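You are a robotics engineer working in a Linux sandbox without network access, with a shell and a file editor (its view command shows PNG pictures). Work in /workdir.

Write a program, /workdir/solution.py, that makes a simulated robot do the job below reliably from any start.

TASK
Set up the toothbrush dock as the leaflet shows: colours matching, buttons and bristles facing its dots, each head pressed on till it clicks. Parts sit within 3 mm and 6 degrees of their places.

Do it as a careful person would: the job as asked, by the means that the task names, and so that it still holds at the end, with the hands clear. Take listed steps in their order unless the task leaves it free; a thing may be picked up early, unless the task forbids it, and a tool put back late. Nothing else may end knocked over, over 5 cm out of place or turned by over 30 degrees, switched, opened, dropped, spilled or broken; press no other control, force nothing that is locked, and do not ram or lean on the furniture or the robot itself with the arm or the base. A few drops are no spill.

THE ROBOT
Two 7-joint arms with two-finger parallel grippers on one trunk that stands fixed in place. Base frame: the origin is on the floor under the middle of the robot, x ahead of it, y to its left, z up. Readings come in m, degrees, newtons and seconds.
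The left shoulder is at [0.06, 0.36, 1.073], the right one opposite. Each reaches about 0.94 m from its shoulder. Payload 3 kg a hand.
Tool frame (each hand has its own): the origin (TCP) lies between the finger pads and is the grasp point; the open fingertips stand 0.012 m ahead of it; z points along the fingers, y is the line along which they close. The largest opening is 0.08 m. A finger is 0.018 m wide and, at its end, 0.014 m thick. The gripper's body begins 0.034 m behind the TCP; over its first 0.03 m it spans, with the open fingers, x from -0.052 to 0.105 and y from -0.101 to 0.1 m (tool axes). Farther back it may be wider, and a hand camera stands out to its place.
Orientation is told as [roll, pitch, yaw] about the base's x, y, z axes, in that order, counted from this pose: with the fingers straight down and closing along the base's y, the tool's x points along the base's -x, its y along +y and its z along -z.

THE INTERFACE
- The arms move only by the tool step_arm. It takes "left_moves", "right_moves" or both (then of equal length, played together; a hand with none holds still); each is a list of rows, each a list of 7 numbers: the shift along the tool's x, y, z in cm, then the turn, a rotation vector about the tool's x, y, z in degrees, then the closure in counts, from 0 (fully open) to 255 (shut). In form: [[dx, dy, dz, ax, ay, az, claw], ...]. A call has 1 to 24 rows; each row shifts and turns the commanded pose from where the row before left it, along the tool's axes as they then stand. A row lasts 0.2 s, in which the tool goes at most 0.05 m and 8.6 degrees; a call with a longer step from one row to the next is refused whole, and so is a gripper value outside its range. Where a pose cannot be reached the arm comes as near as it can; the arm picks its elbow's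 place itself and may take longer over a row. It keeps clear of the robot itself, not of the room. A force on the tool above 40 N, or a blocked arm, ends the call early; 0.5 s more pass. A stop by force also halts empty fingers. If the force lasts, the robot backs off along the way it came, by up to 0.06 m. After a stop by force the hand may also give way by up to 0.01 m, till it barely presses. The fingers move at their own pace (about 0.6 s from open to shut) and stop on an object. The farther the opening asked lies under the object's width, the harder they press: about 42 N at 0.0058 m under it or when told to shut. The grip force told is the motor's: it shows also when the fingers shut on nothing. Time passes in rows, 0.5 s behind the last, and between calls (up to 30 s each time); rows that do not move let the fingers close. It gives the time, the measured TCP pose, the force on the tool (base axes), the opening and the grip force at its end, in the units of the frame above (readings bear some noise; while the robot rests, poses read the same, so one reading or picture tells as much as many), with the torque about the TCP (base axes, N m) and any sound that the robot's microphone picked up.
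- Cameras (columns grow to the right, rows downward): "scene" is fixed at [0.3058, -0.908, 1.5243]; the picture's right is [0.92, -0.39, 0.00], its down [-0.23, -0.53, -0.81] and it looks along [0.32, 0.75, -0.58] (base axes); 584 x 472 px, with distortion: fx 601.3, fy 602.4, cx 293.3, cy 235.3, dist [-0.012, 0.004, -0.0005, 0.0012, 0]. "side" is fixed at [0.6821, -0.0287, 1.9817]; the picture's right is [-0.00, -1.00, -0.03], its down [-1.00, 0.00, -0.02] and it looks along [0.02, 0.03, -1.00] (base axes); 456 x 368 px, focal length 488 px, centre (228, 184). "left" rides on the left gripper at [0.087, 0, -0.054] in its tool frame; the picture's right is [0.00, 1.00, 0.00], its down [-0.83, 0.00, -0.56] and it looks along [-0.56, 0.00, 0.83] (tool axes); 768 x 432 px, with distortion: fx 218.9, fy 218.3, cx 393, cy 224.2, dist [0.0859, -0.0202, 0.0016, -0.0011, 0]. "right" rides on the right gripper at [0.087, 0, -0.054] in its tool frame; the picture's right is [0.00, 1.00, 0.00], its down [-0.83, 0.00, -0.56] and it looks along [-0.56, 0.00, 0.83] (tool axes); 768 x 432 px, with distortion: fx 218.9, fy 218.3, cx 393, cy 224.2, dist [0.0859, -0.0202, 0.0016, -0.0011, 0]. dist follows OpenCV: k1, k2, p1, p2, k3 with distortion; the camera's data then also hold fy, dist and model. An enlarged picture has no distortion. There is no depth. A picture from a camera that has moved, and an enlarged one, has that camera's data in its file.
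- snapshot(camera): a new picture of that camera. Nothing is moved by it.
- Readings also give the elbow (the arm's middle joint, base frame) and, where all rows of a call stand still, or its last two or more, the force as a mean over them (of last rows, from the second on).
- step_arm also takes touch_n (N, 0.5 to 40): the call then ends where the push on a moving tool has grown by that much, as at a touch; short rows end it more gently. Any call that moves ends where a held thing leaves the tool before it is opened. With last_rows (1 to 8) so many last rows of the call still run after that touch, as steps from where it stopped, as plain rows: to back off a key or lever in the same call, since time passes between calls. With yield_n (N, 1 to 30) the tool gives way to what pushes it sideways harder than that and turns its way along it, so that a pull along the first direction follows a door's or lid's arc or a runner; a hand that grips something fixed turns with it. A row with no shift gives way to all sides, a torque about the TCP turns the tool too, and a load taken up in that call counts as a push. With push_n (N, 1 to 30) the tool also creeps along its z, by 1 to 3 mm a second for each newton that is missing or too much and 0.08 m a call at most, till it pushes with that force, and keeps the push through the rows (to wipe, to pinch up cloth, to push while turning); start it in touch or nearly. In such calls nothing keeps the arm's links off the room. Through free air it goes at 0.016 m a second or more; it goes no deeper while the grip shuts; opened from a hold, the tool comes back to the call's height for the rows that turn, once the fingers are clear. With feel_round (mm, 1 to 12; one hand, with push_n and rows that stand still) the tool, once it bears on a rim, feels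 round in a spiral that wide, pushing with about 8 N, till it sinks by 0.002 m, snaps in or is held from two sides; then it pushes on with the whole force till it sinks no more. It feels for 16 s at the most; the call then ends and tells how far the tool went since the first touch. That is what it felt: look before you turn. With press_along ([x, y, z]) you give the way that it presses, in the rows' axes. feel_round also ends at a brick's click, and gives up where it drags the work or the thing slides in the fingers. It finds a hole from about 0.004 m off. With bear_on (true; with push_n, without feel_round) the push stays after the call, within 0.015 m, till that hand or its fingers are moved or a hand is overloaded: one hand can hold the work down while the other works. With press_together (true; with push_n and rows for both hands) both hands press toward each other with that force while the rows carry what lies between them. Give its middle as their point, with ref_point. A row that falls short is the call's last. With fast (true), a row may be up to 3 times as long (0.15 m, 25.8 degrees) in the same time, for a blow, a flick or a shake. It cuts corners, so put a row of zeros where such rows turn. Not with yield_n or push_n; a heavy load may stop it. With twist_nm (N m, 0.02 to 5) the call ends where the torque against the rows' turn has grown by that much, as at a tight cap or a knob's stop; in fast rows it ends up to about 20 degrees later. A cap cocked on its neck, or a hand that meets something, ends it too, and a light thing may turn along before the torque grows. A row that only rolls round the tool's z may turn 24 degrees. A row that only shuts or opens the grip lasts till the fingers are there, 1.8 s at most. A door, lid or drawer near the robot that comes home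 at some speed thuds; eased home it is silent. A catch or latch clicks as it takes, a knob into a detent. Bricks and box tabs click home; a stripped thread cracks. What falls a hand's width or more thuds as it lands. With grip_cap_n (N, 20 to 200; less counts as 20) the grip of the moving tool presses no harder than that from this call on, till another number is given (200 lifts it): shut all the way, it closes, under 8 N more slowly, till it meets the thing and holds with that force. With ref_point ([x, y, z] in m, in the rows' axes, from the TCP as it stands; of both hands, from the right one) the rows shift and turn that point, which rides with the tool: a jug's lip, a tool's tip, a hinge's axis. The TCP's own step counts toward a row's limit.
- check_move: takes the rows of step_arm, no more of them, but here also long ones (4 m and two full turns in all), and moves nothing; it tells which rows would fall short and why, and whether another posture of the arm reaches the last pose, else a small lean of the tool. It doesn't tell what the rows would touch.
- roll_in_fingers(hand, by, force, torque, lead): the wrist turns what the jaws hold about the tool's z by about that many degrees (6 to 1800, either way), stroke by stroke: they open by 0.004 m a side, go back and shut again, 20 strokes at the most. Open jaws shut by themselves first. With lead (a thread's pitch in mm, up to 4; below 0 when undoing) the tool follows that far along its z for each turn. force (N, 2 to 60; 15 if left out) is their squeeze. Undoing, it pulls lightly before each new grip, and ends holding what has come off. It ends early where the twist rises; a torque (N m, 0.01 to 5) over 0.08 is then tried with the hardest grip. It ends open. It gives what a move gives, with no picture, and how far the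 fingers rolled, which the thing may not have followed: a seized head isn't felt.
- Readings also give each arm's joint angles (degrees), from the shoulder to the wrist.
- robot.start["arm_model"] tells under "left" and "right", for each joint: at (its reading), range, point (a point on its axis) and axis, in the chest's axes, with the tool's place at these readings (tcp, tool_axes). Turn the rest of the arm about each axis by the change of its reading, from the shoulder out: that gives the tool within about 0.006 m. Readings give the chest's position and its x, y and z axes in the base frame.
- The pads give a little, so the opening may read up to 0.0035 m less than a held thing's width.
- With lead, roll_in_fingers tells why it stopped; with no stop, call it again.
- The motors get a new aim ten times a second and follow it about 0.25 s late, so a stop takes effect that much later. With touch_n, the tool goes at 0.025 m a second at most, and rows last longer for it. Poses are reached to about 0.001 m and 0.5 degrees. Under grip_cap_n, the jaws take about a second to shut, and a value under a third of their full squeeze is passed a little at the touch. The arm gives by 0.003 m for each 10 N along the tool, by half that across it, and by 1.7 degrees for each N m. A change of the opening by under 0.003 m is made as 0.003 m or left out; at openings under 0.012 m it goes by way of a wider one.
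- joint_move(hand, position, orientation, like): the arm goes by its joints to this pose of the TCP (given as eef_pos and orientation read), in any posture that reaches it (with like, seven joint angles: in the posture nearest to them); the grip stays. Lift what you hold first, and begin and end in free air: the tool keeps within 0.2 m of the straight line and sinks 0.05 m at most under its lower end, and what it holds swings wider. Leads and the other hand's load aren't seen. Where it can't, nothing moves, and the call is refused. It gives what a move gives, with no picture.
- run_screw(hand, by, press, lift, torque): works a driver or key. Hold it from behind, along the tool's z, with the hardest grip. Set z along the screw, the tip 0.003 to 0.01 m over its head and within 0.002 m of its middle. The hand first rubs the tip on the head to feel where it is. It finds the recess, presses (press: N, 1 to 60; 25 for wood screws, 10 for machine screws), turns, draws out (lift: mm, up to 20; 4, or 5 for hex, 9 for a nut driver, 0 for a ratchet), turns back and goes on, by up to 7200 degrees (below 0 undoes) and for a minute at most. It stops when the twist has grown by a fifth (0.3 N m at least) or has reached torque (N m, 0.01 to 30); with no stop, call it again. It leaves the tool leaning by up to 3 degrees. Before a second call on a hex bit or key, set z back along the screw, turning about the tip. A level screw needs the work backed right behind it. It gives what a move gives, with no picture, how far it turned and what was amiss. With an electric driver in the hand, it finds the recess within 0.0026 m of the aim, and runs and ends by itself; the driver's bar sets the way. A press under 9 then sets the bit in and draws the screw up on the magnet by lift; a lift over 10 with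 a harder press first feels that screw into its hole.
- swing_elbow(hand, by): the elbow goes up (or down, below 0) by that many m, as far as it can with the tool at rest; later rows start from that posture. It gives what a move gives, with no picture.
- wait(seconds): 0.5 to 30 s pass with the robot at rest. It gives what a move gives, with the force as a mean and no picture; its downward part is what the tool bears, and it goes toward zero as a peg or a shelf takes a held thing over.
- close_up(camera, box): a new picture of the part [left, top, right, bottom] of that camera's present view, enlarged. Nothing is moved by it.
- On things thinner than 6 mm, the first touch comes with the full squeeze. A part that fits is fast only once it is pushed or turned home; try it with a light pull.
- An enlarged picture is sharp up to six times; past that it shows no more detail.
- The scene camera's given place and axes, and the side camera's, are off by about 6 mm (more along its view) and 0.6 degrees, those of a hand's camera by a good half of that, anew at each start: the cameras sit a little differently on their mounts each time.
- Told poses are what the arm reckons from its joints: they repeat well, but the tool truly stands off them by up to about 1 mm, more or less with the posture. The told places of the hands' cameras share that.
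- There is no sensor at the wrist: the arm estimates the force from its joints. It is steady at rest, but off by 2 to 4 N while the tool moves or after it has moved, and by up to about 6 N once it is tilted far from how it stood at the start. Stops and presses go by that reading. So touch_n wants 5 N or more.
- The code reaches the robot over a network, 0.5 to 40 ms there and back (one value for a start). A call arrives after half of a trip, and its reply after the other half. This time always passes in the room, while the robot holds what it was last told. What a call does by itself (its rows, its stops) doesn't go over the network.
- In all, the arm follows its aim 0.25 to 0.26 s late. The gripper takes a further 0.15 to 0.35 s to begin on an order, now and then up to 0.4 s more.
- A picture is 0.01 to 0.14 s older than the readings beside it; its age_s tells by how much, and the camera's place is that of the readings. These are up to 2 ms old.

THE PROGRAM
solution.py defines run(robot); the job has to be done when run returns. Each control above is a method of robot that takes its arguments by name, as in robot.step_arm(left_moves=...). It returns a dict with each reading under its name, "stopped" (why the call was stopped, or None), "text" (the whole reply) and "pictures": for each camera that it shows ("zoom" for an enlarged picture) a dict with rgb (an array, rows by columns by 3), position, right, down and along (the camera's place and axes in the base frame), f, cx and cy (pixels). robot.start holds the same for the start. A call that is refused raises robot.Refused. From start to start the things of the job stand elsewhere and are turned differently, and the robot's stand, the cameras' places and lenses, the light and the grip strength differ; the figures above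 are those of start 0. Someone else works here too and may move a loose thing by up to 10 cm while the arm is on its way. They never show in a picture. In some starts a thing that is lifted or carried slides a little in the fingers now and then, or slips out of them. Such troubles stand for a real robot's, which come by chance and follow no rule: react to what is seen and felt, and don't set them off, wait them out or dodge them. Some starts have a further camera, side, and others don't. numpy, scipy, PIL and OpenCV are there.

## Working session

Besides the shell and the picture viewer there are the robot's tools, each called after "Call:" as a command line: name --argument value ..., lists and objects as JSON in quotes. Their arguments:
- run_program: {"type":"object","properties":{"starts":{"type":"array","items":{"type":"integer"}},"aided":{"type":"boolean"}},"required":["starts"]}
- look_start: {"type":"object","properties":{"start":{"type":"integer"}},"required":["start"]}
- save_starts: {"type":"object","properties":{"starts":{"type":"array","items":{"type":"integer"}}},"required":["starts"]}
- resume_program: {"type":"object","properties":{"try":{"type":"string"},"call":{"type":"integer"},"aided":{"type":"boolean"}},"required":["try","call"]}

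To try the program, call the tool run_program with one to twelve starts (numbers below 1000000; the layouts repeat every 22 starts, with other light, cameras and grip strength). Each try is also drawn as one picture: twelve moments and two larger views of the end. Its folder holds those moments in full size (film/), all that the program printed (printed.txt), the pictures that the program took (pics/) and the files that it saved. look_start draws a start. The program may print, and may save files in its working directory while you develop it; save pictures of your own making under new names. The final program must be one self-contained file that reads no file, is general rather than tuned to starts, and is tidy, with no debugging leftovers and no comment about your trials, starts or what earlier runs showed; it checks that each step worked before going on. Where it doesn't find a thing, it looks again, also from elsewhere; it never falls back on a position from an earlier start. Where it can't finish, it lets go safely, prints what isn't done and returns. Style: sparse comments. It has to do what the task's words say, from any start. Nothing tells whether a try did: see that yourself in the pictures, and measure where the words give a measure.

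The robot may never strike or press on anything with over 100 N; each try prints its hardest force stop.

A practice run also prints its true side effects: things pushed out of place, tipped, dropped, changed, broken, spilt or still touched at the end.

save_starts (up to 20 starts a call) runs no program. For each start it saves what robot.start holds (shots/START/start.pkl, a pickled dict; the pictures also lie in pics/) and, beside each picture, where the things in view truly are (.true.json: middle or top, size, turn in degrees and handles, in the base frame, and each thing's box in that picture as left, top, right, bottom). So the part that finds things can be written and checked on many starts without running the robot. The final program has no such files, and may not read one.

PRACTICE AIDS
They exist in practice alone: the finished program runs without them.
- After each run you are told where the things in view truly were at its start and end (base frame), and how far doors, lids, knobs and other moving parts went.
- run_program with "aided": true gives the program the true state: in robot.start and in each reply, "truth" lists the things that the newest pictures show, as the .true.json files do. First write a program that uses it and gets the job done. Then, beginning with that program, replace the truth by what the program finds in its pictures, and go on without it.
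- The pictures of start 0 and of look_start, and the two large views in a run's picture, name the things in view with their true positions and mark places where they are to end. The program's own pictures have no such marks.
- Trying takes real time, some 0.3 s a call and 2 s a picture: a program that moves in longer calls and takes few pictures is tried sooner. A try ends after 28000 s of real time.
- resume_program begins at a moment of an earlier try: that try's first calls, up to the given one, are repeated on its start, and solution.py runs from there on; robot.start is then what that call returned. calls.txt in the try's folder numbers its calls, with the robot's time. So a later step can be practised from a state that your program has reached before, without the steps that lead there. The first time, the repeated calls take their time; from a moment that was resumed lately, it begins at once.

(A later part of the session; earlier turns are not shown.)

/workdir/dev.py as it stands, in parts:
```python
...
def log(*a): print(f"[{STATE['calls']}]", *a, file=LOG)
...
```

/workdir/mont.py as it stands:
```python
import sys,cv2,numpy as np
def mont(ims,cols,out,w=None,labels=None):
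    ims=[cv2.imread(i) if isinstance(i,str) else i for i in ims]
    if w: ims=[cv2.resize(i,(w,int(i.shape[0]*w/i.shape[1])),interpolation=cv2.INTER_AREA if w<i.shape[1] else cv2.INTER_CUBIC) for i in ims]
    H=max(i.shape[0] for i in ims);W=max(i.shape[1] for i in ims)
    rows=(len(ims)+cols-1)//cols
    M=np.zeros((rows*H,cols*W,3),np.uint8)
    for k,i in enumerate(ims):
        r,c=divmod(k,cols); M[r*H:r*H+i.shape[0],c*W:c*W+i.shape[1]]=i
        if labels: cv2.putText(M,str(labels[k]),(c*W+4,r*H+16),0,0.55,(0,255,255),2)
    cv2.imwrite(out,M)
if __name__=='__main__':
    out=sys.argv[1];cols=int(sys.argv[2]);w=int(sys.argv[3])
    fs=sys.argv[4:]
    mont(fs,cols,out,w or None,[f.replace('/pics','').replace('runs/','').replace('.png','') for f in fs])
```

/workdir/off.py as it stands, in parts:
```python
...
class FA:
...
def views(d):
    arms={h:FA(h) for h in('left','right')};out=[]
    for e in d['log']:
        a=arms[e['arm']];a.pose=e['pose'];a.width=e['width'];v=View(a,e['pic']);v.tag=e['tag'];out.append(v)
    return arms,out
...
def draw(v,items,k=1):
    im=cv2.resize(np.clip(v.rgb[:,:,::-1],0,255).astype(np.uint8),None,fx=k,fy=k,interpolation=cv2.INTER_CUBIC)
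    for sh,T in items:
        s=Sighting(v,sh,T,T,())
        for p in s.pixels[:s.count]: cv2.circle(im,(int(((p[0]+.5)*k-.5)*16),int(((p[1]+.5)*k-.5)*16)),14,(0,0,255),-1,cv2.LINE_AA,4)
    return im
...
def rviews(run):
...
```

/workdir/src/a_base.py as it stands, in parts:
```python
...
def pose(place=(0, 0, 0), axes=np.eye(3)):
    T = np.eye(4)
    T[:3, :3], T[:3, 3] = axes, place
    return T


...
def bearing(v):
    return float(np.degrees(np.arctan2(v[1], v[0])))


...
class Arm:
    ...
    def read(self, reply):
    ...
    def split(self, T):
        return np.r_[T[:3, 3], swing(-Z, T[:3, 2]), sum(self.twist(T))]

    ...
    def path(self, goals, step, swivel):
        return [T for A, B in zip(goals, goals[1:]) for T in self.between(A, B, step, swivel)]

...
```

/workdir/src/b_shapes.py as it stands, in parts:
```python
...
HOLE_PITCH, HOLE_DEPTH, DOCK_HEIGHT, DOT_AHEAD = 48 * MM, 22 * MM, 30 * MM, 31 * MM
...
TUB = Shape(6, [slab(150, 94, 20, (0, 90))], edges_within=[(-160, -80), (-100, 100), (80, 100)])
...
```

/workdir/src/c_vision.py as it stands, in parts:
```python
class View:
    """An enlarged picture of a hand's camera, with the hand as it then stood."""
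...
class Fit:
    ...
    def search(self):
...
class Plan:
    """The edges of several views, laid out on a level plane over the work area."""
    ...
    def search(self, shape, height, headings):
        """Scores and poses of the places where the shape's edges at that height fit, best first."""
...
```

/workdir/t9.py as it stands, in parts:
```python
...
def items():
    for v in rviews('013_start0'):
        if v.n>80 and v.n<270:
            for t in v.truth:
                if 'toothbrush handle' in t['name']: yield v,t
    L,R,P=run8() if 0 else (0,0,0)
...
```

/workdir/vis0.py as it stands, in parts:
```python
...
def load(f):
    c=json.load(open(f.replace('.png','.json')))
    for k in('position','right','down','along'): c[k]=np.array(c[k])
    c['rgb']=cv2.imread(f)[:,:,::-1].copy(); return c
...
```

View /workdir/runs/027_start58/film.png

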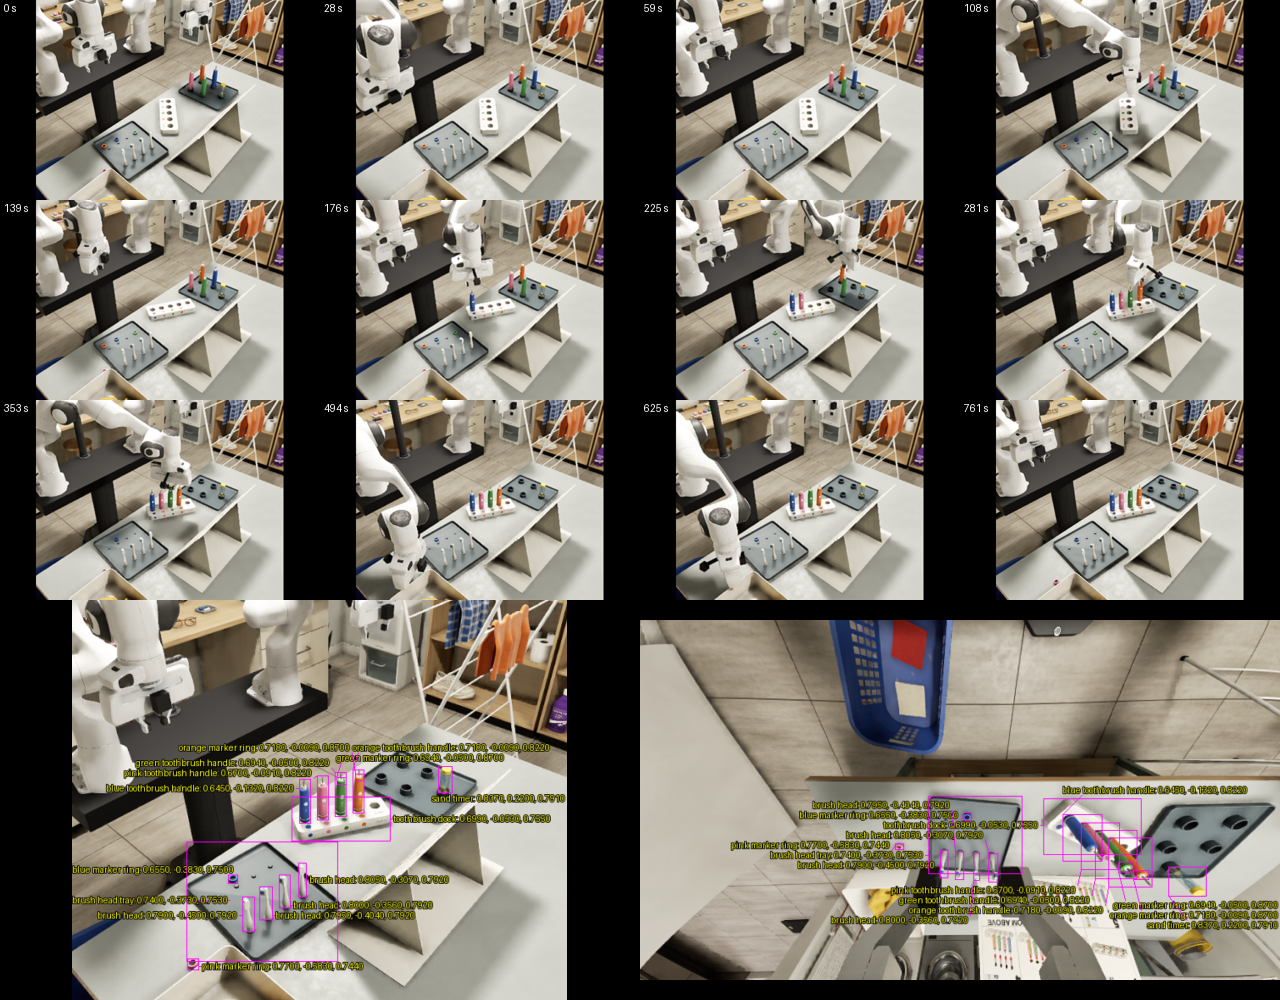

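```bash
cd /workdir && sed -n 272,303p src/d_scene.py; cat src/c_vision.py; cat t21.py off.py; for r in runs/027_* runs/026_* runs/025_*; do echo $r $(grep -m1 SURVEY $r/log.txt | sed 's/.*front \([0-9.]*\).*fixtures \([0-9]\).*/\1 \2/'); done
```

```text
        order = max(itertools.permutations(range(4)), key=lambda order: seen[range(4), order].sum())
        return seen[range(4), order].mean(), [list(HUES)[i] for i in order]

    def read_table(self, views):
        trays, rims = [], Plan(views, self.table + 0.016).search(TRAY_RIM, 0.016, np.arange(-45, 45, 1.5))
        for score, T in itertools.islice(rims, 60):
            if len(trays) < 2 and score > 0.45 and all(gap(T, other)[0] > 0.2 for other in trays):
                trays.append(Fit(TRAY_RIM, T, views, (2, 2, 0.1, 0.01, 0.01, 1)).pose)
        if len(trays) < 2:
            raise Trouble("the trays are not in sight")
        self.trays = sorted(trays, key=lambda T: T[1, 3])
        if self.fixtures:
            return
        depths = np.concatenate([apply(T, TRAY_RIM.cloud)[:, 0] for T in trays] + [self.dock.points[:, 0]])
        self.fixtures = [(LEAFLET, pose((depths.max() + 0.005, np.mean([T[1, 3] for T in trays]), self.table)))]
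        for score, T in itertools.islice(Plan(views, self.table + 0.09).search(TUB, 0.09, range(-20, 20, 2)), 60):
            if score > 0.6 and T[0, 3] > 0.8 and all(abs(T[1, 3] - tray[1, 3]) > 0.19 for tray in trays):
                self.fixtures.append((TUB, T))
                break
        top = Plan(views, self.table)
        across = np.percentile(cv2.dilate(-top.edges[:, 200:650, 0], np.ones((5, 1))), 35, axis=1)
        xs = top.CORNER[0] + top.CELL * np.arange(len(across))
        edge = xs[(across > 0.4) & (xs < depths.min() + 0.01)]
        self.front = edge.max() - 2 * top.CELL if len(edge) else depths.min()

    def balance(self, arm, views):
        """Sets the camera's colour gains so that the table looks grey."""
        grid = np.array(box(np.arange(0.62, 0.85, 0.01), np.arange(-0.5, 0.5, 0.01), [self.table]))
        pixels = np.vstack([v.pick(v.rgb, v.project(grid[v.shows(grid)])) for v in views if v.arm is arm])
        low, high = np.percentile(pixels.sum(1), [50, 80])
        grey = pixels[(pixels.sum(1) >= low) & (pixels.sum(1) <= high)].mean(0)
        arm.gains = np.float32(grey.mean() / grey)


class View:
    """An enlarged picture of a hand's camera, with the hand as it then stood."""

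    def __init__(self, arm, picture):
        self.arm, self.opening = arm, arm.width
        self.rgb = picture["rgb"].astype(np.float32)
        self.focal, self.centre = picture["f"], np.array([picture["cx"], picture["cy"]])
        self.limit = np.array(self.rgb.shape[1::-1]) - 1
        self.told = told_camera(picture)
        self.hand = self.told @ inverse(arm.camera)
        self.maps = {}

    @property
    def camera(self):
        return self.told @ pose(self.arm.mount[:3], turn(self.arm.mount[3:], 1))

    def project(self, points):
        local = apply(inverse(self.camera), points)
        return local[..., :2] / np.maximum(local[..., 2:], 1e-3) * self.focal + self.centre

    def at_height(self, pixel, z):
        camera = self.camera
        ray = camera[:3, :3] @ np.r_[(pixel - self.centre) / self.focal, 1]
        return camera[:3, 3] + ray * (z - camera[2, 3]) / min(ray[2], -1e-3)

    def shows(self, points):
        """Which points lie in the picture and not behind a finger."""
        pixels = self.project(points)
        if "free" not in self.maps:
            free = np.ones(self.rgb.shape[:2], np.uint8)
            for sides in hand_boxes(self.opening)[:6]:
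                corners = self.project(apply(self.hand, box(*(sides + [-MM, MM]))))
                cv2.fillConvexPoly(free, cv2.convexHull(corners.astype(np.int32)), 0)
            self.maps["free"] = free
        return (pixels > 4).all(-1) & (pixels < self.limit - 4).all(-1) & (self.pick(self.maps["free"], pixels) > 0)

    def pick(self, image, pixels):
        cell = np.clip(pixels + 0.5, 0, self.limit).astype(int)
        return image[cell[..., 1], cell[..., 0]]

    def sample(self, pixels):
        return cv2.remap(self.rgb, pixels.astype(np.float32), None, cv2.INTER_LINEAR, borderMode=cv2.BORDER_REPLICATE)

    def edges(self, blur):
        if ("edges", blur) not in self.maps:
            if "edges" not in self.maps:
                self.maps["edges"] = edge_map(self.rgb)
            self.maps["edges", blur] = cv2.GaussianBlur(self.maps["edges"], None, blur) * (1 + blur / 3)
        return self.maps["edges", blur]

    def tint(self, hue, blur=0):
        """How surely each pixel has the hue."""
        if ("tint", hue, blur) not in self.maps:
            if blur:
                found = cv2.GaussianBlur(self.tint(hue), None, blur)
            else:
                balanced = cv2.GaussianBlur(self.rgb, None, 0.7) * self.arm.gains
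                h, s, v = cv2.split(cv2.cvtColor(balanced, cv2.COLOR_RGB2HSV))
                found = (np.clip((hue.width - np.abs(wrap(h - hue.middle))) / 6, 0, 1)
                         * np.clip(2.5 * s / hue.saturation - 2, 0, 1) * np.clip((s * v - 4) / 6, 0, 1))
            self.maps["tint", hue, blur] = found
        return self.maps["tint", hue, blur]


def best_views(views, place):
    showing = [view for view in views if view.shows(place[None])[0]]
    return sorted(showing, key=lambda view: np.linalg.norm(view.camera[:3, 3] - place) / view.focal)[:3]


def edge_map(rgb):
    """Edges as vectors at twice their normal's angle, of a length that levels off at 1."""
    level = np.log(cv2.GaussianBlur(rgb, None, 0.9) + 25)
    gx, gy = (cv2.Sobel(level, -1, dx, 1 - dx, scale=1 / 8) for dx in (1, 0))
    xx, yy, xy = (gx * gx).sum(2), (gy * gy).sum(2), (gx * gy).sum(2)
    return np.dstack([xx - yy, 2 * xy]) / (xx + yy + 0.002)[..., None]


def doubled(normals):
    return np.c_[normals[:, 0] ** 2 - normals[:, 1] ** 2, 2 * normals[:, 0] * normals[:, 1]]


class Sighting:
    """What a view should show of a shape, and how that moves when the frame moves."""

    def __init__(self, view, shape, T, frame, screens):
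        self.view, eye = view, view.camera[:3, 3]
        lines, patches = (f(apply(inverse(T), eye)) for f in (shape.outline, shape.patches))
        points = apply(T, np.vstack([lines[:, :3], patches]))
        seen = view.shows(points)
        for screen, S in screens:
            seen[seen] = ~screen.hides(apply(inverse(S), points[seen]), apply(inverse(S), eye))
        lines, points = lines[seen[:len(lines)]], points[seen]
        self.count, self.local, self.pixels = len(lines), lines[:, :3], view.project(points)
        along = unit(view.project(points[:self.count] + 1e-4 * lines[:, 3:] @ T[:3, :3].T) - self.pixels[:self.count])
        self.normals = along[:, ::-1] * [-1, 1]
        moves = [*frame[:3, :3].T, *(np.radians(np.cross(axis, points - frame[:3, 3])) for axis in frame[:3, :3].T)]
        self.motion = np.stack([view.project(points + 1e-5 * m) - self.pixels for m in moves], -1) / 1e-5
        self.across = np.einsum("ni,nij->nj", self.normals, self.motion[:self.count])
        self.scale = view.focal * MM / np.linalg.norm(apply(T, shape.middle) - eye)

    def scores(self, steps, hue, blur):
        pixels = self.pixels + np.einsum("nij,sj->sni", self.motion, steps, optimize=True)
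        score = (self.view.pick(self.view.edges(blur), pixels[:, :self.count]) * doubled(self.normals)).sum(2).mean(1)
        if hue is not None and len(self.pixels) > self.count:
            score += self.view.pick(self.view.tint(hue, blur), pixels[:, self.count:]).mean(1)
        return score

    def offsets(self, reach):
        """Pixels from each contour point to the best edge across it, and whether there is one."""
        s = np.arange(-np.ceil(reach) - 2, np.ceil(reach) + 2.1, 0.5)
        level = self.view.sample(self.pixels[:self.count, None] + s[:, None] * self.normals[:, None]) + 25
        level /= level.mean(1, keepdims=True)
        slope = np.linalg.norm(gaussian_filter1d(level, 1.6, axis=1, order=1), axis=2) * 2
        a, b, c = slope[:, :-2], slope[:, 1:-1], slope[:, 2:]
        worth = np.where((b > a) & (b >= c) & (b > 0.02), np.sqrt(b), 0) * np.exp(-(s[1:-1] / reach) ** 2)
        best = np.arange(self.count), worth.argmax(1)
        fraction = (a - c)[best] / np.minimum((a - 2 * b + c)[best], -1e-9) / 4
        return s[1:-1][best[1]] + fraction, worth[best] > 0


def nudge(frame, step):
    return frame @ pose(step[:3], turn(step[3:], 1)) @ inverse(frame)


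class Fit:
    """Lays a shape onto views. The spread (mm, degrees) is about the frame's axes."""

    def __init__(self, shape, T, views, spread, hue=None, frame=None, screens=()):
        self.shape, self.views, self.hue, self.screens = shape, views, hue, screens
        self.start, self.frame = T, T if frame is None else frame
        self.spread = np.array(spread, float) * [MM, MM, MM, 1, 1, 1]
        self.step = np.zeros(6)
        self.support = self.colour = 0.0
        self.front_known = True
        self.matches = []
        if self.search():
            self.refine()

    @property
    def pose(self):
        return nudge(self.frame, self.step) @ self.start

    @property
    def middle(self):
        return apply(self.pose, self.shape.middle)

    @property
    def quality(self):
        return self.support * (1 if self.hue is None else min(1.0, 0.25 + self.colour / self.shape.share))

    def sightings(self):
        frame = nudge(self.frame, self.step) @ self.frame
        found = [Sighting(view, self.shape, self.pose, frame, self.screens) for view in self.views]
        return [s for s in found if s.count >= 12]

    def search(self):
        chance = np.random.default_rng(0)
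        scatter = np.diag(self.spread)
        for _ in range(3):
            sightings = self.sightings()
            if not sightings:
                return False
            shift = np.zeros(6)
            for _ in range(2):
                steps = shift + np.vstack([np.zeros(6), chance.normal(size=(300, 6))]) @ scatter.T
                score = -0.01 * (((self.step + steps) / self.spread) ** 2).sum(1)
                for s in sightings:
                    blur = np.sqrt(((s.across @ scatter) ** 2).sum(1).mean()) / 4
                    score += s.scores(steps, self.hue, 2 ** int(np.clip(np.log2(blur + 1), 0, 4))) / len(sightings)
                best = steps[np.argsort(-score)[:20]]
                shift = best[:5].mean(0)
                scatter = np.linalg.cholesky((best - shift).T @ (best - shift) / 20 + 0.15 * scatter @ scatter.T)
            self.step += shift
        return True

    def refine(self):
        for width in (0.8, 0.5, 0.3, 0.3):
            sightings = self.sightings()
            if not sightings:
                return
            reach = [max(width * s.scale, 4 * width) for s in sightings]
            found = [s.offsets(r) for s, r in zip(sightings, reach)]
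            J = np.vstack([s.across / r for s, r in zip(sightings, reach)])
            wanted = np.concatenate([f[0] / r for f, r in zip(found, reach)])
            valid = np.concatenate([f[1] for f in found])
            shift, prior = np.zeros(6), np.diag(self.spread ** -2)
            for _ in range(4):
                weight = 0.5 * valid / (1 + (2 * (wanted - J @ shift)) ** 2) ** 2
                shift = np.linalg.solve((J.T * weight) @ J + prior, (J.T * weight) @ wanted - prior @ self.step)
            self.step += shift
        good = [ok & (np.abs(offset - s.across @ shift) < r) for s, r, (offset, ok) in zip(sightings, reach, found)]
        self.matches = [(s.view, s.local[g], (s.pixels[:s.count] + offset[:, None] * s.normals)[g], s.normals[g])
                        for s, g, (offset, _) in zip(sightings, good, found)]
        aligned = [(s.view.pick(s.view.edges(1), s.pixels[:s.count]) * doubled(s.normals)).sum(1) > 0.1
                   for s in sightings]
        self.support = float((np.concatenate(good) & np.concatenate(aligned)).mean())
        if self.hue is not None:
            tint = np.concatenate([s.view.pick(s.view.tint(self.hue), s.pixels[s.count:]) for s in sightings])
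            self.colour = float(tint.mean()) if len(tint) else self.shape.share


class Plan:
    """The edges of several views, laid out on a level plane over the work area."""
    CELL, CORNER, SIZE = 2 * MM, np.array([0.4, -0.85]), (750, 350)

    def __init__(self, views, z):
        self.z = z
        cells = np.stack(np.meshgrid(np.arange(self.SIZE[0]), np.arange(self.SIZE[1]))[::-1], -1)
        points = np.dstack([self.CORNER + self.CELL * cells, np.full(cells.shape[:2], z)])
        total, count = 0, 0
        for view in views:
            seen = cv2.erode(view.shows(points).astype(np.float32), np.ones((5, 5)))[..., None]
            total, count = total + seen * edge_map(view.sample(view.project(points))), count + seen
        self.edges = np.float32(total / np.maximum(count, 1))

    def search(self, shape, height, headings):
        """Scores and poses of the places where the shape's edges at that height fit, best first."""
        lines = shape.outline(100 * Z)
        lines = lines[np.abs(lines[:, 2] - height) < MM]
        half = int(np.abs(np.hypot(lines[:, 0], lines[:, 1])).max() / self.CELL) + 2
        padded = cv2.copyMakeBorder(self.edges, half, half, half, half, cv2.BORDER_CONSTANT)
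        best, facing = np.full(self.edges.shape[:2], -1.0), np.zeros(self.edges.shape[:2])
        for heading in headings:
            R = turn(Z, heading)
            cells = np.round(lines[:, :3] @ R.T / self.CELL).astype(int) + half
            template = np.zeros((2 * half + 1, 2 * half + 1, 2), np.float32)
            np.add.at(template, (cells[:, 0], cells[:, 1]), doubled((lines[:, 3:] @ R.T)[:, :2] * [-1, 1]) / len(lines))
            score = cv2.matchTemplate(padded, template, cv2.TM_CCORR)
            facing[score > best] = heading
            best = np.maximum(best, score)
        while True:
            cell = np.unravel_index(best.argmax(), best.shape)
            place = [*(self.CORNER + self.CELL * np.array(cell)), self.z - height]
            yield best[cell], pose(place, turn(Z, facing[cell]))
            cv2.circle(best, (int(cell[1]), int(cell[0])), 10, -1.0, -1)


def calibrate(arm, fits, dock):
    """Finds how the camera sits on the hand from views of the dock. Gives the dock's pose and the misfit in pixels."""
    matches = [match for fit in fits for match in fit.matches]
    spread = np.array([4 * MM] * 3 + [0.35] * 3)

    def placed(x):
        return dock @ pose(x[6:9] * MM, turn(Z, x[9]))

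    def misses(x):
        arm.mount = x[:6] * spread
        return np.concatenate([x[:6]] + [((view.project(apply(placed(x), local)) - pixels) * normals).sum(1)
                                         for view, local, pixels, normals in matches])

    best = least_squares(misses, np.zeros(10), loss="soft_l1").x
    return placed(best), float(np.abs(misses(best)).mean())
from t18 import *
def rscene(run):
    V=rviews(run);last={v.arm.name:v.arm for v in V}
    for v in V[:6]: v.arm=last[v.arm.name]
    sc=Scene();sc.table=V[-1].e['things'][0][1][2,3]-DOCK_HEIGHT
    sc.read_dock(V[:6]);sc.read_table(V[:6]);sc.read_parts(V[:6],.45)
    return sc,{v.n:v for v in V}
def put(sc,v):
    for p,(nm,T,h) in zip([sc.dock,*sc.parts],v.e['things']): p.pose=T;p.hole=h
def why(sc,part,H,held,w,arm):
    for o in (w+.014,w+.0055):
        g=Grasp(0,inverse(held),w,o);S=Space(sc,[part])
        print(S.costs([arm],part,H,g,True).round(1))
        for T in H[:8]:
            T=T@g.hand;b=hand_boxes(o);print('  ',(T[2,3]+(b*T[2,:3,None]).min(2).sum(1)-sc.floor(T[:3,3]))[:6].min().round(4),arm.strain(T),S.crowding(T,w,o))
if __name__=='__main__':
    sc,V=rscene('024_start28');part=sc.parts[-1];put(sc,V[641])
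    st=standing_places(sc,ARMS,part);H=handy_places(sc,ARMS,part,st)
    print(len(H),[apply(T,part.shape.middle).round(3).tolist() for T in H])
    put(sc,V[648]);why(sc,part,H,V[648].e['held'][1],.0238,ARMS[0])
import time,sys
import os,re
from data import *
from mont import mont
src=''.join(open(f).read() for f in sorted(glob.glob('src/[a-z]_*.py')))
exec(compile(src,'solution','exec'))
class FA:
    def __init__(s,n): s.name=n;s.mount=np.zeros(6);s.gains=np.ones(3,np.float32);s.camera=pose(CAMERA_PLACE,np.array([[0,1,0],[-.8276,0,-.5613],[-.5613,0,.8276]]).T)
def views(d):
    arms={h:FA(h) for h in('left','right')};out=[]
    for e in d['log']:
        a=arms[e['arm']];a.pose=e['pose'];a.width=e['width'];v=View(a,e['pic']);v.tag=e['tag'];out.append(v)
    return arms,out
def tpose(t):
    n=t['name'];c=np.array(t['centre']);R=turn(Z,t['yaw']-90)
    if 'dock' in n: return pose(c+R@[-.006,0,.015],R)
    if n=='brush head': c=c-R@[.0017,0,0]
    return pose([c[0],c[1],t['foot_top_z'][0]],R)
def err(T,t):
    G=tpose(t);return np.round(np.r_[(T[:3,3]-G[:3,3])*1000,wrap(bearing(T[:3,0])-bearing(G[:3,0]))],1)
def draw(v,items,k=1):
    im=cv2.resize(np.clip(v.rgb[:,:,::-1],0,255).astype(np.uint8),None,fx=k,fy=k,interpolation=cv2.INTER_CUBIC)
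    for sh,T in items:
        s=Sighting(v,sh,T,T,())
        for p in s.pixels[:s.count]: cv2.circle(im,(int(((p[0]+.5)*k-.5)*16),int(((p[1]+.5)*k-.5)*16)),14,(0,0,255),-1,cv2.LINE_AA,4)
    return im
def cal(d):
    arms,V=views(d);m=pickle.load(open('mounts.pkl','rb'))[d['n']]
    for h in arms: arms[h].mount=m[h]
    return arms,V
def ortho(v,T,hx,hy,res):
    xs=np.arange(hx,-hx,-res);ys=np.arange(hy,-hy,-res);Yy,Xx=np.meshgrid(ys,xs)
    return np.clip(v.sample(v.project(apply(T,np.dstack([Xx,Yy,0*Xx])))),0,255).astype(np.uint8)[:,:,::-1].copy()
def mkscene(d,arms,V):
    sc=Scene();K=d['known'];S=[v for v in V if v.tag=='survey']
    sc.dock=tpose(K['toothbrush dock']);sc.front=.51
    sc.trays=[tpose(K[n]) for n in('handle tray','brush head tray') if n in K]
    for h,a in arms.items():
        G=np.array([[x,y,.74] for x in np.arange(.62,.85,.01) for y in np.arange(-.5,.5,.01)])
        px=np.vstack([v.pick(v.rgb,v.project(G[v.shows(G)])) for v in S if v.arm is a]);l=px.sum(1);m=px[(l>np.percentile(l,50))&(l<np.percentile(l,80))].mean(0)
        a.gains=np.float32(m.mean()/m)
    return sc,S
def truths(K,p):
    n={'handle':f'{p.colour} toothbrush handle','ring':f'{p.colour} marker ring','head':'brush head','timer':'sand timer'}[p.kind]
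    return [t for t in K.values() if t['name']==n]
import json
CAMROT=np.array([[0,1,0],[-.8276,0,-.5613],[-.5613,0,.8276]]).T
def fview(f,arm,width=0.08):
    c=json.load(open(f.replace('.png','.json')));c['rgb']=cv2.imread(f)[:,:,::-1]
    arm.pose=np.eye(4);arm.width=width;v=View(arm,c);v.hand=v.told@inverse(pose(CAMERA_PLACE,CAMROT));return v
def run8():
    L,R=FA('left'),FA('right');P='runs/008_start7/pics/%03d_zoom.png'
    C=[fview(P%i,R) for i in(17,19,23,26,28)]+[fview(P%i,L) for i in(32,35,39,41,43)]
    T=tpose(dict(name='dock',centre=[0.676,0.007,0.755],yaw=-27))
    for it in range(2): T=calibrate([Fit(DOCK_FACE,T,[v],[5,5,4,.5,.5,1.5] if it==0 else [1,1,1,.3,.3,.5]) for v in C],T)
    for a in(L,R): a.gains=np.float32([.94,1,1.07])
    return L,R,P
def rviews(run):
    out=[];T={}
    lines=[l for l in open(f'runs/{run}/log.txt') if ' truth ' in l]
    for e in pickle.load(open(f'runs/{run}/views.pkl','rb')):
        a=FA(e['arm']);a.mount=e['mount'];a.gains=e['gains'];a.width=e['opening']
        t=e['told'];v=View(a,dict(rgb=cv2.imdecode(e['png'],1)[:,:,::-1],f=e['f'],cx=e['c'][0],cy=e['c'][1],position=t[:3,3],right=t[:3,0],down=t[:3,1],along=t[:3,2]))
        v.hand=e['hand'];v.n=e['n'];v.e=e;v.truth=e.get('truth')
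        if v.truth is None and run.startswith('013'):
            K={t['name']:t for t in json.load(open(glob.glob('shots/0/pics/*side.true.json')[0]))['things']}
            for l in lines:
                m=re.match(r'\[(\d+)\]\s+truth (.*) (\[.*\]) h (\S+) tilt (\S+) foot (\S+)',l)
                if int(m[1])<=v.n: K[m[2]]=dict(name=m[2],centre=eval(m[3]),yaw=float(m[4])+90,tilt=float(m[5]),foot_top_z=[float(m[6]),0])
            v.truth=list(K.values())
        out.append(v)
    return out
runs/027_start30 0.514 2
runs/027_start33 0.514 2
runs/027_start39 0.564 2
runs/027_start40 0.514 2
runs/027_start46 0.564 2
runs/027_start53 0.516 2
runs/027_start58 0.564 1
runs/027_start63 0.564 2
runs/027_start72 0.514 2
runs/027_start76 0.514 2
runs/027_start78 0.564 2
runs/027_start82 0.564 2
runs/026_start26 0.564 2
runs/026_start27 0.564 2
runs/026_start31 0.516 2
runs/026_start34 0.562 2
runs/026_start37 0.564 2
runs/026_start94 0.514 2
runs/025_start31grep: runs/025_start31/log.txt: No such file or directory
```

```bash
cd /workdir && cat > t30.py <<'E'
from t21 import *
import sys
for run in sys.argv[1:]:
    V=rviews(run);last={v.arm.name:v.arm for v in V}
    for v in V[:6]: v.arm=last[v.arm.name]
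    table=V[-1].e['things'][0][1][2,3]-DOCK_HEIGHT
    names={}
    for v in V:
        for t in v.truth or []:
            if not any(k in t['name'] for k in('handle','ring','brush','timer')): names[t['name']]=t
    print(run,[(n,t.get('centre'),t.get('size'),t.get('yaw')) for n,t in names.items()])
    out=[]
    for score,T in itertools.islice(Plan(V[:6],table+.09).search(TUB,.09,range(-20,20,2)),60):
        if T[0,3]>.8 and abs(T[1,3])>.3: out.append((round(float(score),2),T[:2,3].round(3).tolist(),round(bearing(T[:3,0]))))
    print('   ',out[:8])
    if len(sys.argv)==2:
        for i,v in enumerate(V[:6]): cv2.imwrite(f'/tmp/s{i}.png',draw(v,[]))
E
python3 t30.py 027_start58; python3 mont.py /tmp/m.png 2 760 /tmp/s[0-5].png;  cat t18.py | head -30
```

```text
027_start58 [('small yellow t-shirt', [0.98, -0.639, 0.776], None, None), ('small washing tub', [0.988, -0.632, 0.785], [0.19, 0.3, 0.09], -90.0)]
    [(0.56, [0.966, -0.636], -2), (0.49, [0.846, 0.56], 0), (0.48, [0.848, -0.802], 0), (0.48, [0.846, 0.596], 0), (0.48, [0.964, -0.45], -4), (0.45, [0.91, -0.636], -10), (0.43, [0.912, -0.614], 0), (0.42, [0.966, -0.534], 2)]
from off import *
import copy
def fake(name):
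    a=object.__new__(Arm);a.name=name;a.side=1 if name=='left' else -1;a.shoulder=np.array([.06,.36*a.side,1.073]);a.load=None
    a.aim=a.pose=pose((0.45,0.38*a.side,1.08),hand_axes(0));return a
ARMS=[fake('left'),fake('right')]
def scenes():
    for d in logs():
        if str(d['n']) not in sys.argv[1:]: continue
        f=f"/tmp/sc{d['n']}.pkl"
        if not os.path.exists(f):
            arms,V=cal(d);S=[v for v in V if v.tag=='survey'];sc=Scene()
            for a in arms.values(): sc.balance(a,S)
            sc.read_dock(S);sc.read_table(S);sc.read_parts(S,0.45)
            names={id(v):k for k,v in globals().items() if isinstance(v,Shape)}
            pickle.dump(dict(front=sc.front,dock=sc.dock.pose,colours=sc.colours,trays=sc.trays,fit=[(names[id(s)],i,T) for s,i,T in sc.fittings],fix=[(names[id(s)],T) for s,T in sc.fixtures],parts=[p.pose for p in sc.parts]),open(f,'wb'))
        e=pickle.load(open(f,'rb'));sc=Scene();sc.front=e['front'];sc.dock.pose=e['dock'];sc.colours=e['colours'];sc.trays=e['trays']
        sc.fittings=[(globals()[n],i,T) for n,i,T in e['fit']];sc.fixtures=[(globals()[n],T) for n,T in e['fix']]
        for p,T in zip(sc.parts,e['parts']): p.pose=T;p.front_known=True
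        sc.dock.pose=dock_places(sc,ARMS)[0]
        yield d['n'],sc
if __name__=='__main__':
  rng=np.random.default_rng(0)
  for n,sc in scenes():
    for kind,hole in STEPS:
        p=[p for p in sc.parts if p.kind==kind and p.hole is None and p.colour in (None,sc.colours[min(hole,3)])][0]
        if (kind,hole) in (('handle',0),('handle',3),('head',3),('head',0),('timer',4)):
            space=Space(sc,[p]);tree=cKDTree(space.points[space.points[:,2]>sc.table+.007][:,:2]);res=[];src=p.pose[:2,3];seat=sc.seat(kind,hole)
            while len(res)<10:
                R=turn(Z,rng.uniform(0,360))@turn(Y,90)@turn(Z,rng.choice([90,180,270]) if kind=='head' else rng.uniform(0,360))
```

View /tmp/m.png

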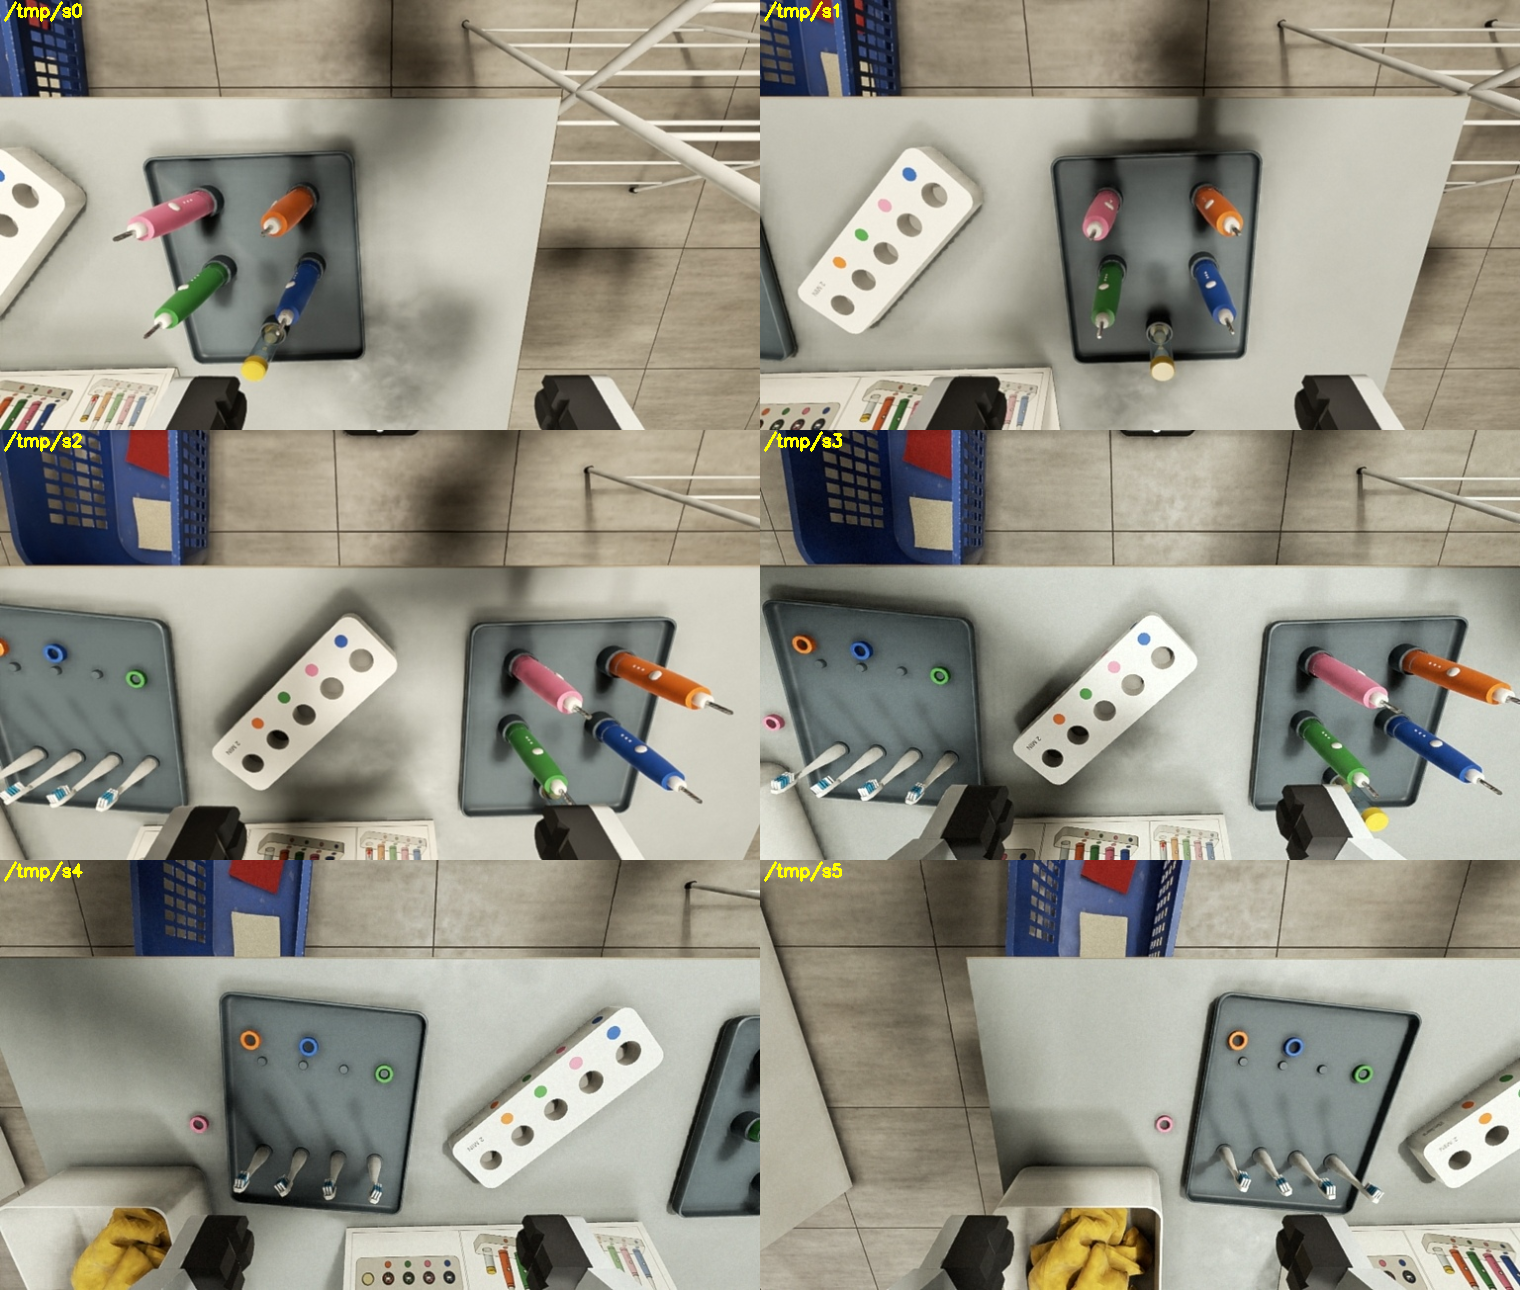

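```bash
cd /workdir && python3 - <<'E'
import json,glob,os
for d in sorted(glob.glob('shots/*'),key=lambda d:int(d.split('/')[1])%22):
    K={}
    for f in glob.glob(d+'/pics/*.true.json'):
        for t in json.load(open(f))['things']: K[t['name']]=t
    n=int(d.split('/')[1])
    if n>21 and n%22 in range(20) and os.path.exists(f'shots/{n%22}'): continue
    print(n,[(k[:12],t.get('centre') or t.get('top'),t.get('yaw')) for k,t in K.items() if ('tub' in k or 'tray' in k)], [k for k,t in K.items() if not any(w in k for w in('tub','tray','handle','ring','brush','timer')) and 'centre' in t and t['centre'][2]>0.74 and t['centre'][0]>0.5])
E
ls runs/*/views.pkl | wc -l; cat data.py
```

```text
0 [('handle tray', [0.782, 0.329, 0.753], -102.0)] []
1 [('brush head t', [0.716, -0.384, 0.753], -90.0)] []
2 [('brush head t', [0.765, -0.29, 0.753], -90.0)] []
3 [('handle tray', [0.717, 0.337, 0.753], -75.0), ('brush head t', [0.699, -0.281, 0.753], -91.0)] []
4 [('brush head t', [0.749, -0.342, 0.753], -88.0), ('handle tray', [0.763, 0.256, 0.753], -80.0)] []
5 [('brush head t', [0.731, -0.237, 0.753], -90.0), ('handle tray', [0.767, 0.33, 0.753], -96.0)] []
6 [('brush head t', [0.715, -0.29, 0.753], -90.0), ('handle tray', [0.739, 0.324, 0.753], -104.0)] []
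7 [('brush head t', [0.715, -0.34, 0.753], -90.0)] []
8 [('handle tray', [0.725, 0.294, 0.753], -92.0), ('brush head t', [0.715, -0.34, 0.753], -90.0)] []
9 [('brush head t', [0.661, -0.381, 0.753], -90.0), ('handle tray', [0.73, 0.163, 0.753], -111.0)] []
10 [('brush head t', [0.715, -0.24, 0.753], -90.0), ('handle tray', [0.739, 0.331, 0.753], -97.0)] []
11 [('brush head t', [0.711, -0.379, 0.753], -92.0), ('handle tray', [0.741, 0.19, 0.753], -87.0)] []
12 [('brush head t', [0.763, -0.292, 0.753], -89.0), ('handle tray', [0.757, 0.34, 0.753], -85.0)] []
13 [('handle tray', [0.755, 0.184, 0.753], -73.0)] []
14 [('handle tray', [0.752, 0.217, 0.753], -88.0)] []
15 [('handle tray', [0.763, 0.305, 0.753], -85.0)] []
16 [('brush head t', [0.768, -0.287, 0.753], -87.0)] []
17 [('handle tray', [0.789, 0.142, 0.753], -87.0), ('brush head t', [0.743, -0.442, 0.753], -88.0)] []
18 [('handle tray', [0.749, 0.295, 0.753], -86.0), ('brush head t', [0.722, -0.343, 0.753], -92.0)] []
19 [('brush head t', [0.754, -0.294, 0.753], -88.0)] []
69
import pickle,glob,cv2,numpy as np,re
def logs():
    fs=sorted(glob.glob('runs/01[01]_start*/log.pkl'),key=lambda f:int(re.search(r'start(\d+)',f).group(1)))
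    for f in fs:
        d=pickle.load(open(f,'rb'))
        for e in d['log']: e['pic']['rgb']=cv2.imdecode(e['pic']['rgb'],1)
        d['n']=int(re.search(r'start(\d+)',f).group(1))
        yield d
```

```bash
cd /workdir && cat > t30.py <<'E'
from off import *
def first(run):
    out=[];E=pickle.load(open(f'runs/{run}/views.pkl','rb'));last={e['arm']:e for e in E}
    for e in E[:6]:
        a=FA(e['arm']);a.mount=last[e['arm']]['mount'];a.gains=e['gains'];a.width=e['opening']
        t=e['told'];v=View(a,dict(rgb=cv2.imdecode(e['png'],1)[:,:,::-1],f=e['f'],cx=e['c'][0],cy=e['c'][1],position=t[:3,3],right=t[:3,0],down=t[:3,1],along=t[:3,2]))
        v.hand=e['hand'];out.append(v)
    K={}
    for e in E[::-1]:
        for t in e.get('truth') or []: K[t['name']]=t
    return out,K
def allruns():
    seen=set()
    for f in sorted(glob.glob('runs/*/views.pkl'),reverse=True):
        run=f.split('/')[1];n=int(run.split('start')[1])
        if n in seen or not open(f'runs/{run}/log.txt').read().count('calib'): continue
        seen.add(n);yield n,run
if __name__=='__main__':
  for n,run in sorted(allruns(),key=lambda r:r[0]%22):
    V,K=first(run)
    out=[]
    for score,T in itertools.islice(Plan(V[:6],.74+.09).search(TUB,.09,range(-20,20,2)),60):
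        if T[0,3]>.8 and abs(T[1,3])>.3: out.append((round(float(score),2),T[:2,3].round(3).tolist(),round(bearing(T[:3,0]))))
    print(n,n%22,[(k[-8:],t['centre'][:2],t.get('size'),t.get('yaw')) for k,t in K.items() if not any(w in k for w in('tray','handle','ring','brush','timer','shirt')) and 'centre' in t and t['centre'][2]>0.74 and t['centre'][0]>0.5],out[:2],flush=True)
E
python3 t30.py
```

```text
22 0 [('hing tub', [0.965, -0.53], [0.19, 0.3, 0.09], -90.0)] [(0.86, [0.966, -0.536], -2), (0.71, [0.85, -0.738], 0)]
0 0 [('hing tub', [0.965, -0.53], [0.19, 0.3, 0.09], -90.0)] [(0.79, [0.964, -0.534], -2), (0.6, [0.85, -0.738], 0)]
1 1 [('hing tub', [0.915, -0.63], [0.19, 0.3, 0.09], -90.0)] [(0.75, [0.916, -0.636], -2), (0.56, [0.884, -0.634], 0)]
46 2 [('hing tub', [0.965, -0.53], [0.19, 0.3, 0.09], -90.0)] [(0.86, [0.968, -0.532], 0), (0.63, [0.854, -0.744], 0)]
24 2 [('hing tub', [0.965, -0.53], [0.19, 0.3, 0.09], -90.0)] [(0.82, [0.966, -0.532], 0), (0.64, [0.85, -0.746], 0)]
2 2 [('hing tub', [0.965, -0.53], [0.19, 0.3, 0.09], -90.0)] [(0.87, [0.966, -0.53], 0), (0.62, [0.848, -0.738], 0)]
25 3 [('hing tub', [0.915, -0.53], [0.19, 0.3, 0.09], -90.0)] [(0.9, [0.916, -0.536], -2), (0.75, [0.84, -0.742], 0)]
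3 3 [('hing tub', [0.915, -0.53], [0.19, 0.3, 0.09], -90.0)] [(0.85, [0.916, -0.536], -2), (0.7, [0.84, -0.744], 0)]
26 4 [('hing tub', [0.965, -0.58], [0.19, 0.3, 0.09], -90.0)] [(0.9, [0.964, -0.586], -2), (0.63, [0.85, -0.756], -2)]
4 4 [('hing tub', [0.965, -0.58], [0.19, 0.3, 0.09], -90.0)] [(0.91, [0.966, -0.588], -2), (0.55, [0.972, -0.568], 8)]
27 5 [('hing tub', [0.965, -0.48], [0.19, 0.3, 0.09], -90.0)] [(0.8, [0.968, -0.482], 0), (0.65, [0.85, -0.724], 0)]
5 5 [('hing tub', [0.965, -0.48], [0.19, 0.3, 0.09], -90.0)] [(0.87, [0.968, -0.48], 0), (0.56, [0.85, -0.726], -2)]
72 6 [('hing tub', [0.915, -0.53], [0.19, 0.3, 0.09], -90.0)] [(0.85, [0.916, -0.536], -2), (0.61, [0.886, -0.534], 0)]
94 6 [('hing tub', [0.915, -0.53], [0.19, 0.3, 0.09], -90.0)] [(0.84, [0.918, -0.534], 0), (0.62, [0.836, -0.748], 0)]
28 6 [('hing tub', [0.915, -0.53], [0.19, 0.3, 0.09], -90.0)] [(0.84, [0.92, -0.534], 0), (0.67, [0.838, -0.742], 0)]
6 6 [('hing tub', [0.915, -0.53], [0.19, 0.3, 0.09], -90.0)] [(0.85, [0.918, -0.536], -2), (0.67, [0.842, -0.744], 0)]
73 7 [('hing tub', [0.915, -0.58], [0.19, 0.3, 0.09], -90.0)] [(0.8, [0.916, -0.586], -2), (0.65, [0.842, -0.754], 0)]
29 7 [('hing tub', [0.915, -0.58], [0.19, 0.3, 0.09], -90.0)] [(0.87, [0.916, -0.586], -2), (0.61, [0.886, -0.582], 0)]
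7 7 [('hing tub', [0.915, -0.58], [0.19, 0.3, 0.09], -90.0)] [(0.85, [0.916, -0.582], 0), (0.63, [0.842, -0.752], 0)]
30 8 [('hing tub', [0.915, -0.58], [0.19, 0.3, 0.09], -90.0)] [(0.83, [0.916, -0.584], -2), (0.65, [0.838, -0.754], 0)]
8 8 [('hing tub', [0.915, -0.58], [0.19, 0.3, 0.09], -90.0)] [(0.85, [0.918, -0.586], -2), (0.57, [0.816, -0.574], 0)]
53 9 [('hing tub', [0.915, -0.63], [0.19, 0.3, 0.09], -90.0)] [(0.7, [0.918, -0.632], 0), (0.55, [0.884, -0.636], 0)]
31 9 [('hing tub', [0.915, -0.63], [0.19, 0.3, 0.09], -90.0)] [(0.79, [0.918, -0.636], -2), (0.64, [0.814, -0.608], 2)]
9 9 [('hing tub', [0.915, -0.63], [0.19, 0.3, 0.09], -90.0)] [(0.7, [0.916, -0.636], -2), (0.61, [0.884, -0.628], 2)]
76 10 [('hing tub', [0.915, -0.48], [0.19, 0.3, 0.09], -90.0)] [(0.84, [0.916, -0.484], -2), (0.67, [0.834, -0.732], 0)]
32 10 [('hing tub', [0.915, -0.48], [0.19, 0.3, 0.09], -90.0)] [(0.84, [0.916, -0.486], -2), (0.65, [0.836, -0.734], 0)]
10 10 [('hing tub', [0.915, -0.48], [0.19, 0.3, 0.09], -90.0)] [(0.85, [0.916, -0.486], -2), (0.64, [0.836, -0.736], 0)]
33 11 [('hing tub', [0.915, -0.63], [0.19, 0.3, 0.09], -90.0)] [(0.63, [0.914, -0.636], -2), (0.53, [0.884, -0.634], 0)]
11 11 [('hing tub', [0.915, -0.63], [0.19, 0.3, 0.09], -90.0)] [(0.62, [0.918, -0.632], 0), (0.52, [0.884, -0.638], -2)]
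78 12 [('hing tub', [0.965, -0.53], [0.19, 0.3, 0.09], -90.0)] [(0.87, [0.966, -0.536], -2), (0.58, [0.926, -0.526], 4)]
34 12 [('hing tub', [0.965, -0.53], [0.19, 0.3, 0.09], -90.0)] [(0.78, [0.966, -0.53], 0), (0.59, [0.85, -0.744], 0)]
12 12 [('hing tub', [0.965, -0.53], [0.19, 0.3, 0.09], -90.0)] [(0.85, [0.966, -0.532], 0), (0.63, [0.856, -0.746], 0)]
35 13 [('hing tub', [0.965, -0.63], [0.19, 0.3, 0.09], -90.0)] [(0.74, [0.966, -0.636], -2), (0.52, [0.988, -0.446], 0)]
13 13 [('hing tub', [0.965, -0.63], [0.19, 0.3, 0.09], -90.0)] [(0.72, [0.962, -0.628], 0), (0.55, [0.846, -0.8], 0)]
58 14 [('hing tub', [0.965, -0.63], [0.19, 0.3, 0.09], -90.0)] [(0.57, [0.966, -0.636], -2), (0.49, [0.846, 0.56], 0)]
36 14 [('hing tub', [0.965, -0.63], [0.19, 0.3, 0.09], -90.0)] [(0.68, [0.966, -0.632], 0), (0.52, [0.854, -0.612], 0)]
14 14 [('hing tub', [0.965, -0.63], [0.19, 0.3, 0.09], -90.0)] [(0.64, [0.964, -0.636], -2), (0.49, [0.848, 0.564], 0)]
37 15 [('hing tub', [0.965, -0.53], [0.19, 0.3, 0.09], -90.0)] [(0.89, [0.968, -0.534], 0), (0.56, [0.928, -0.528], 4)]
15 15 [('hing tub', [0.965, -0.53], [0.19, 0.3, 0.09], -90.0)] [(0.89, [0.968, -0.53], 0), (0.6, [0.852, -0.75], 0)]
82 16 [('hing tub', [0.965, -0.53], [0.19, 0.3, 0.09], -90.0)] [(0.86, [0.968, -0.532], 0), (0.56, [0.922, -0.526], 4)]
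16 16 [('hing tub', [0.965, -0.53], [0.19, 0.3, 0.09], -90.0)] [(0.85, [0.968, -0.532], 0), (0.62, [0.85, -0.748], 0)]
39 17 [('hing tub', [0.965, -0.68], [0.19, 0.3, 0.09], -90.0)] [(0.6, [0.852, -0.656], 0), (0.59, [0.85, 0.546], 0)]
17 17 [('hing tub', [0.965, -0.68], [0.19, 0.3, 0.09], -90.0)] [(0.61, [0.996, 0.562], 0), (0.59, [0.852, 0.552], 0)]
40 18 [('hing tub', [0.915, -0.58], [0.19, 0.3, 0.09], -90.0)] [(0.78, [0.918, -0.582], 0), (0.59, [0.884, -0.576], 2)]
18 18 [('hing tub', [0.915, -0.58], [0.19, 0.3, 0.09], -90.0)] [(0.85, [0.916, -0.586], -2), (0.65, [0.84, -0.752], 0)]
63 19 [('hing tub', [0.965, -0.53], [0.19, 0.3, 0.09], -90.0)] [(0.87, [0.968, -0.532], 0), (0.62, [0.854, -0.738], 0)]
19 19 [('hing tub', [0.965, -0.53], [0.19, 0.3, 0.09], -90.0)] [(0.84, [0.964, -0.536], -2), (0.67, [0.85, -0.744], 0)]
```

```bash
cd /workdir && cat > t31.py <<'E'
from t30 import *
R=dict(allruns());ims=[]
for n in (39,17,58,33):
    V,K=first(R[n]);c=K['small washing tub']['centre'];T=pose((c[0],c[1],.74))
    for i in (4,5): cv2.imwrite(f'/tmp/s{n}_{i}.png',draw(V[i],[(TUB,T)]));ims.append(f'/tmp/s{n}_{i}.png')
print(' '.join(ims))
E
python3 mont.py /tmp/m.png 2 760 $(python3 t31.py)
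```

```text
(no output)
```

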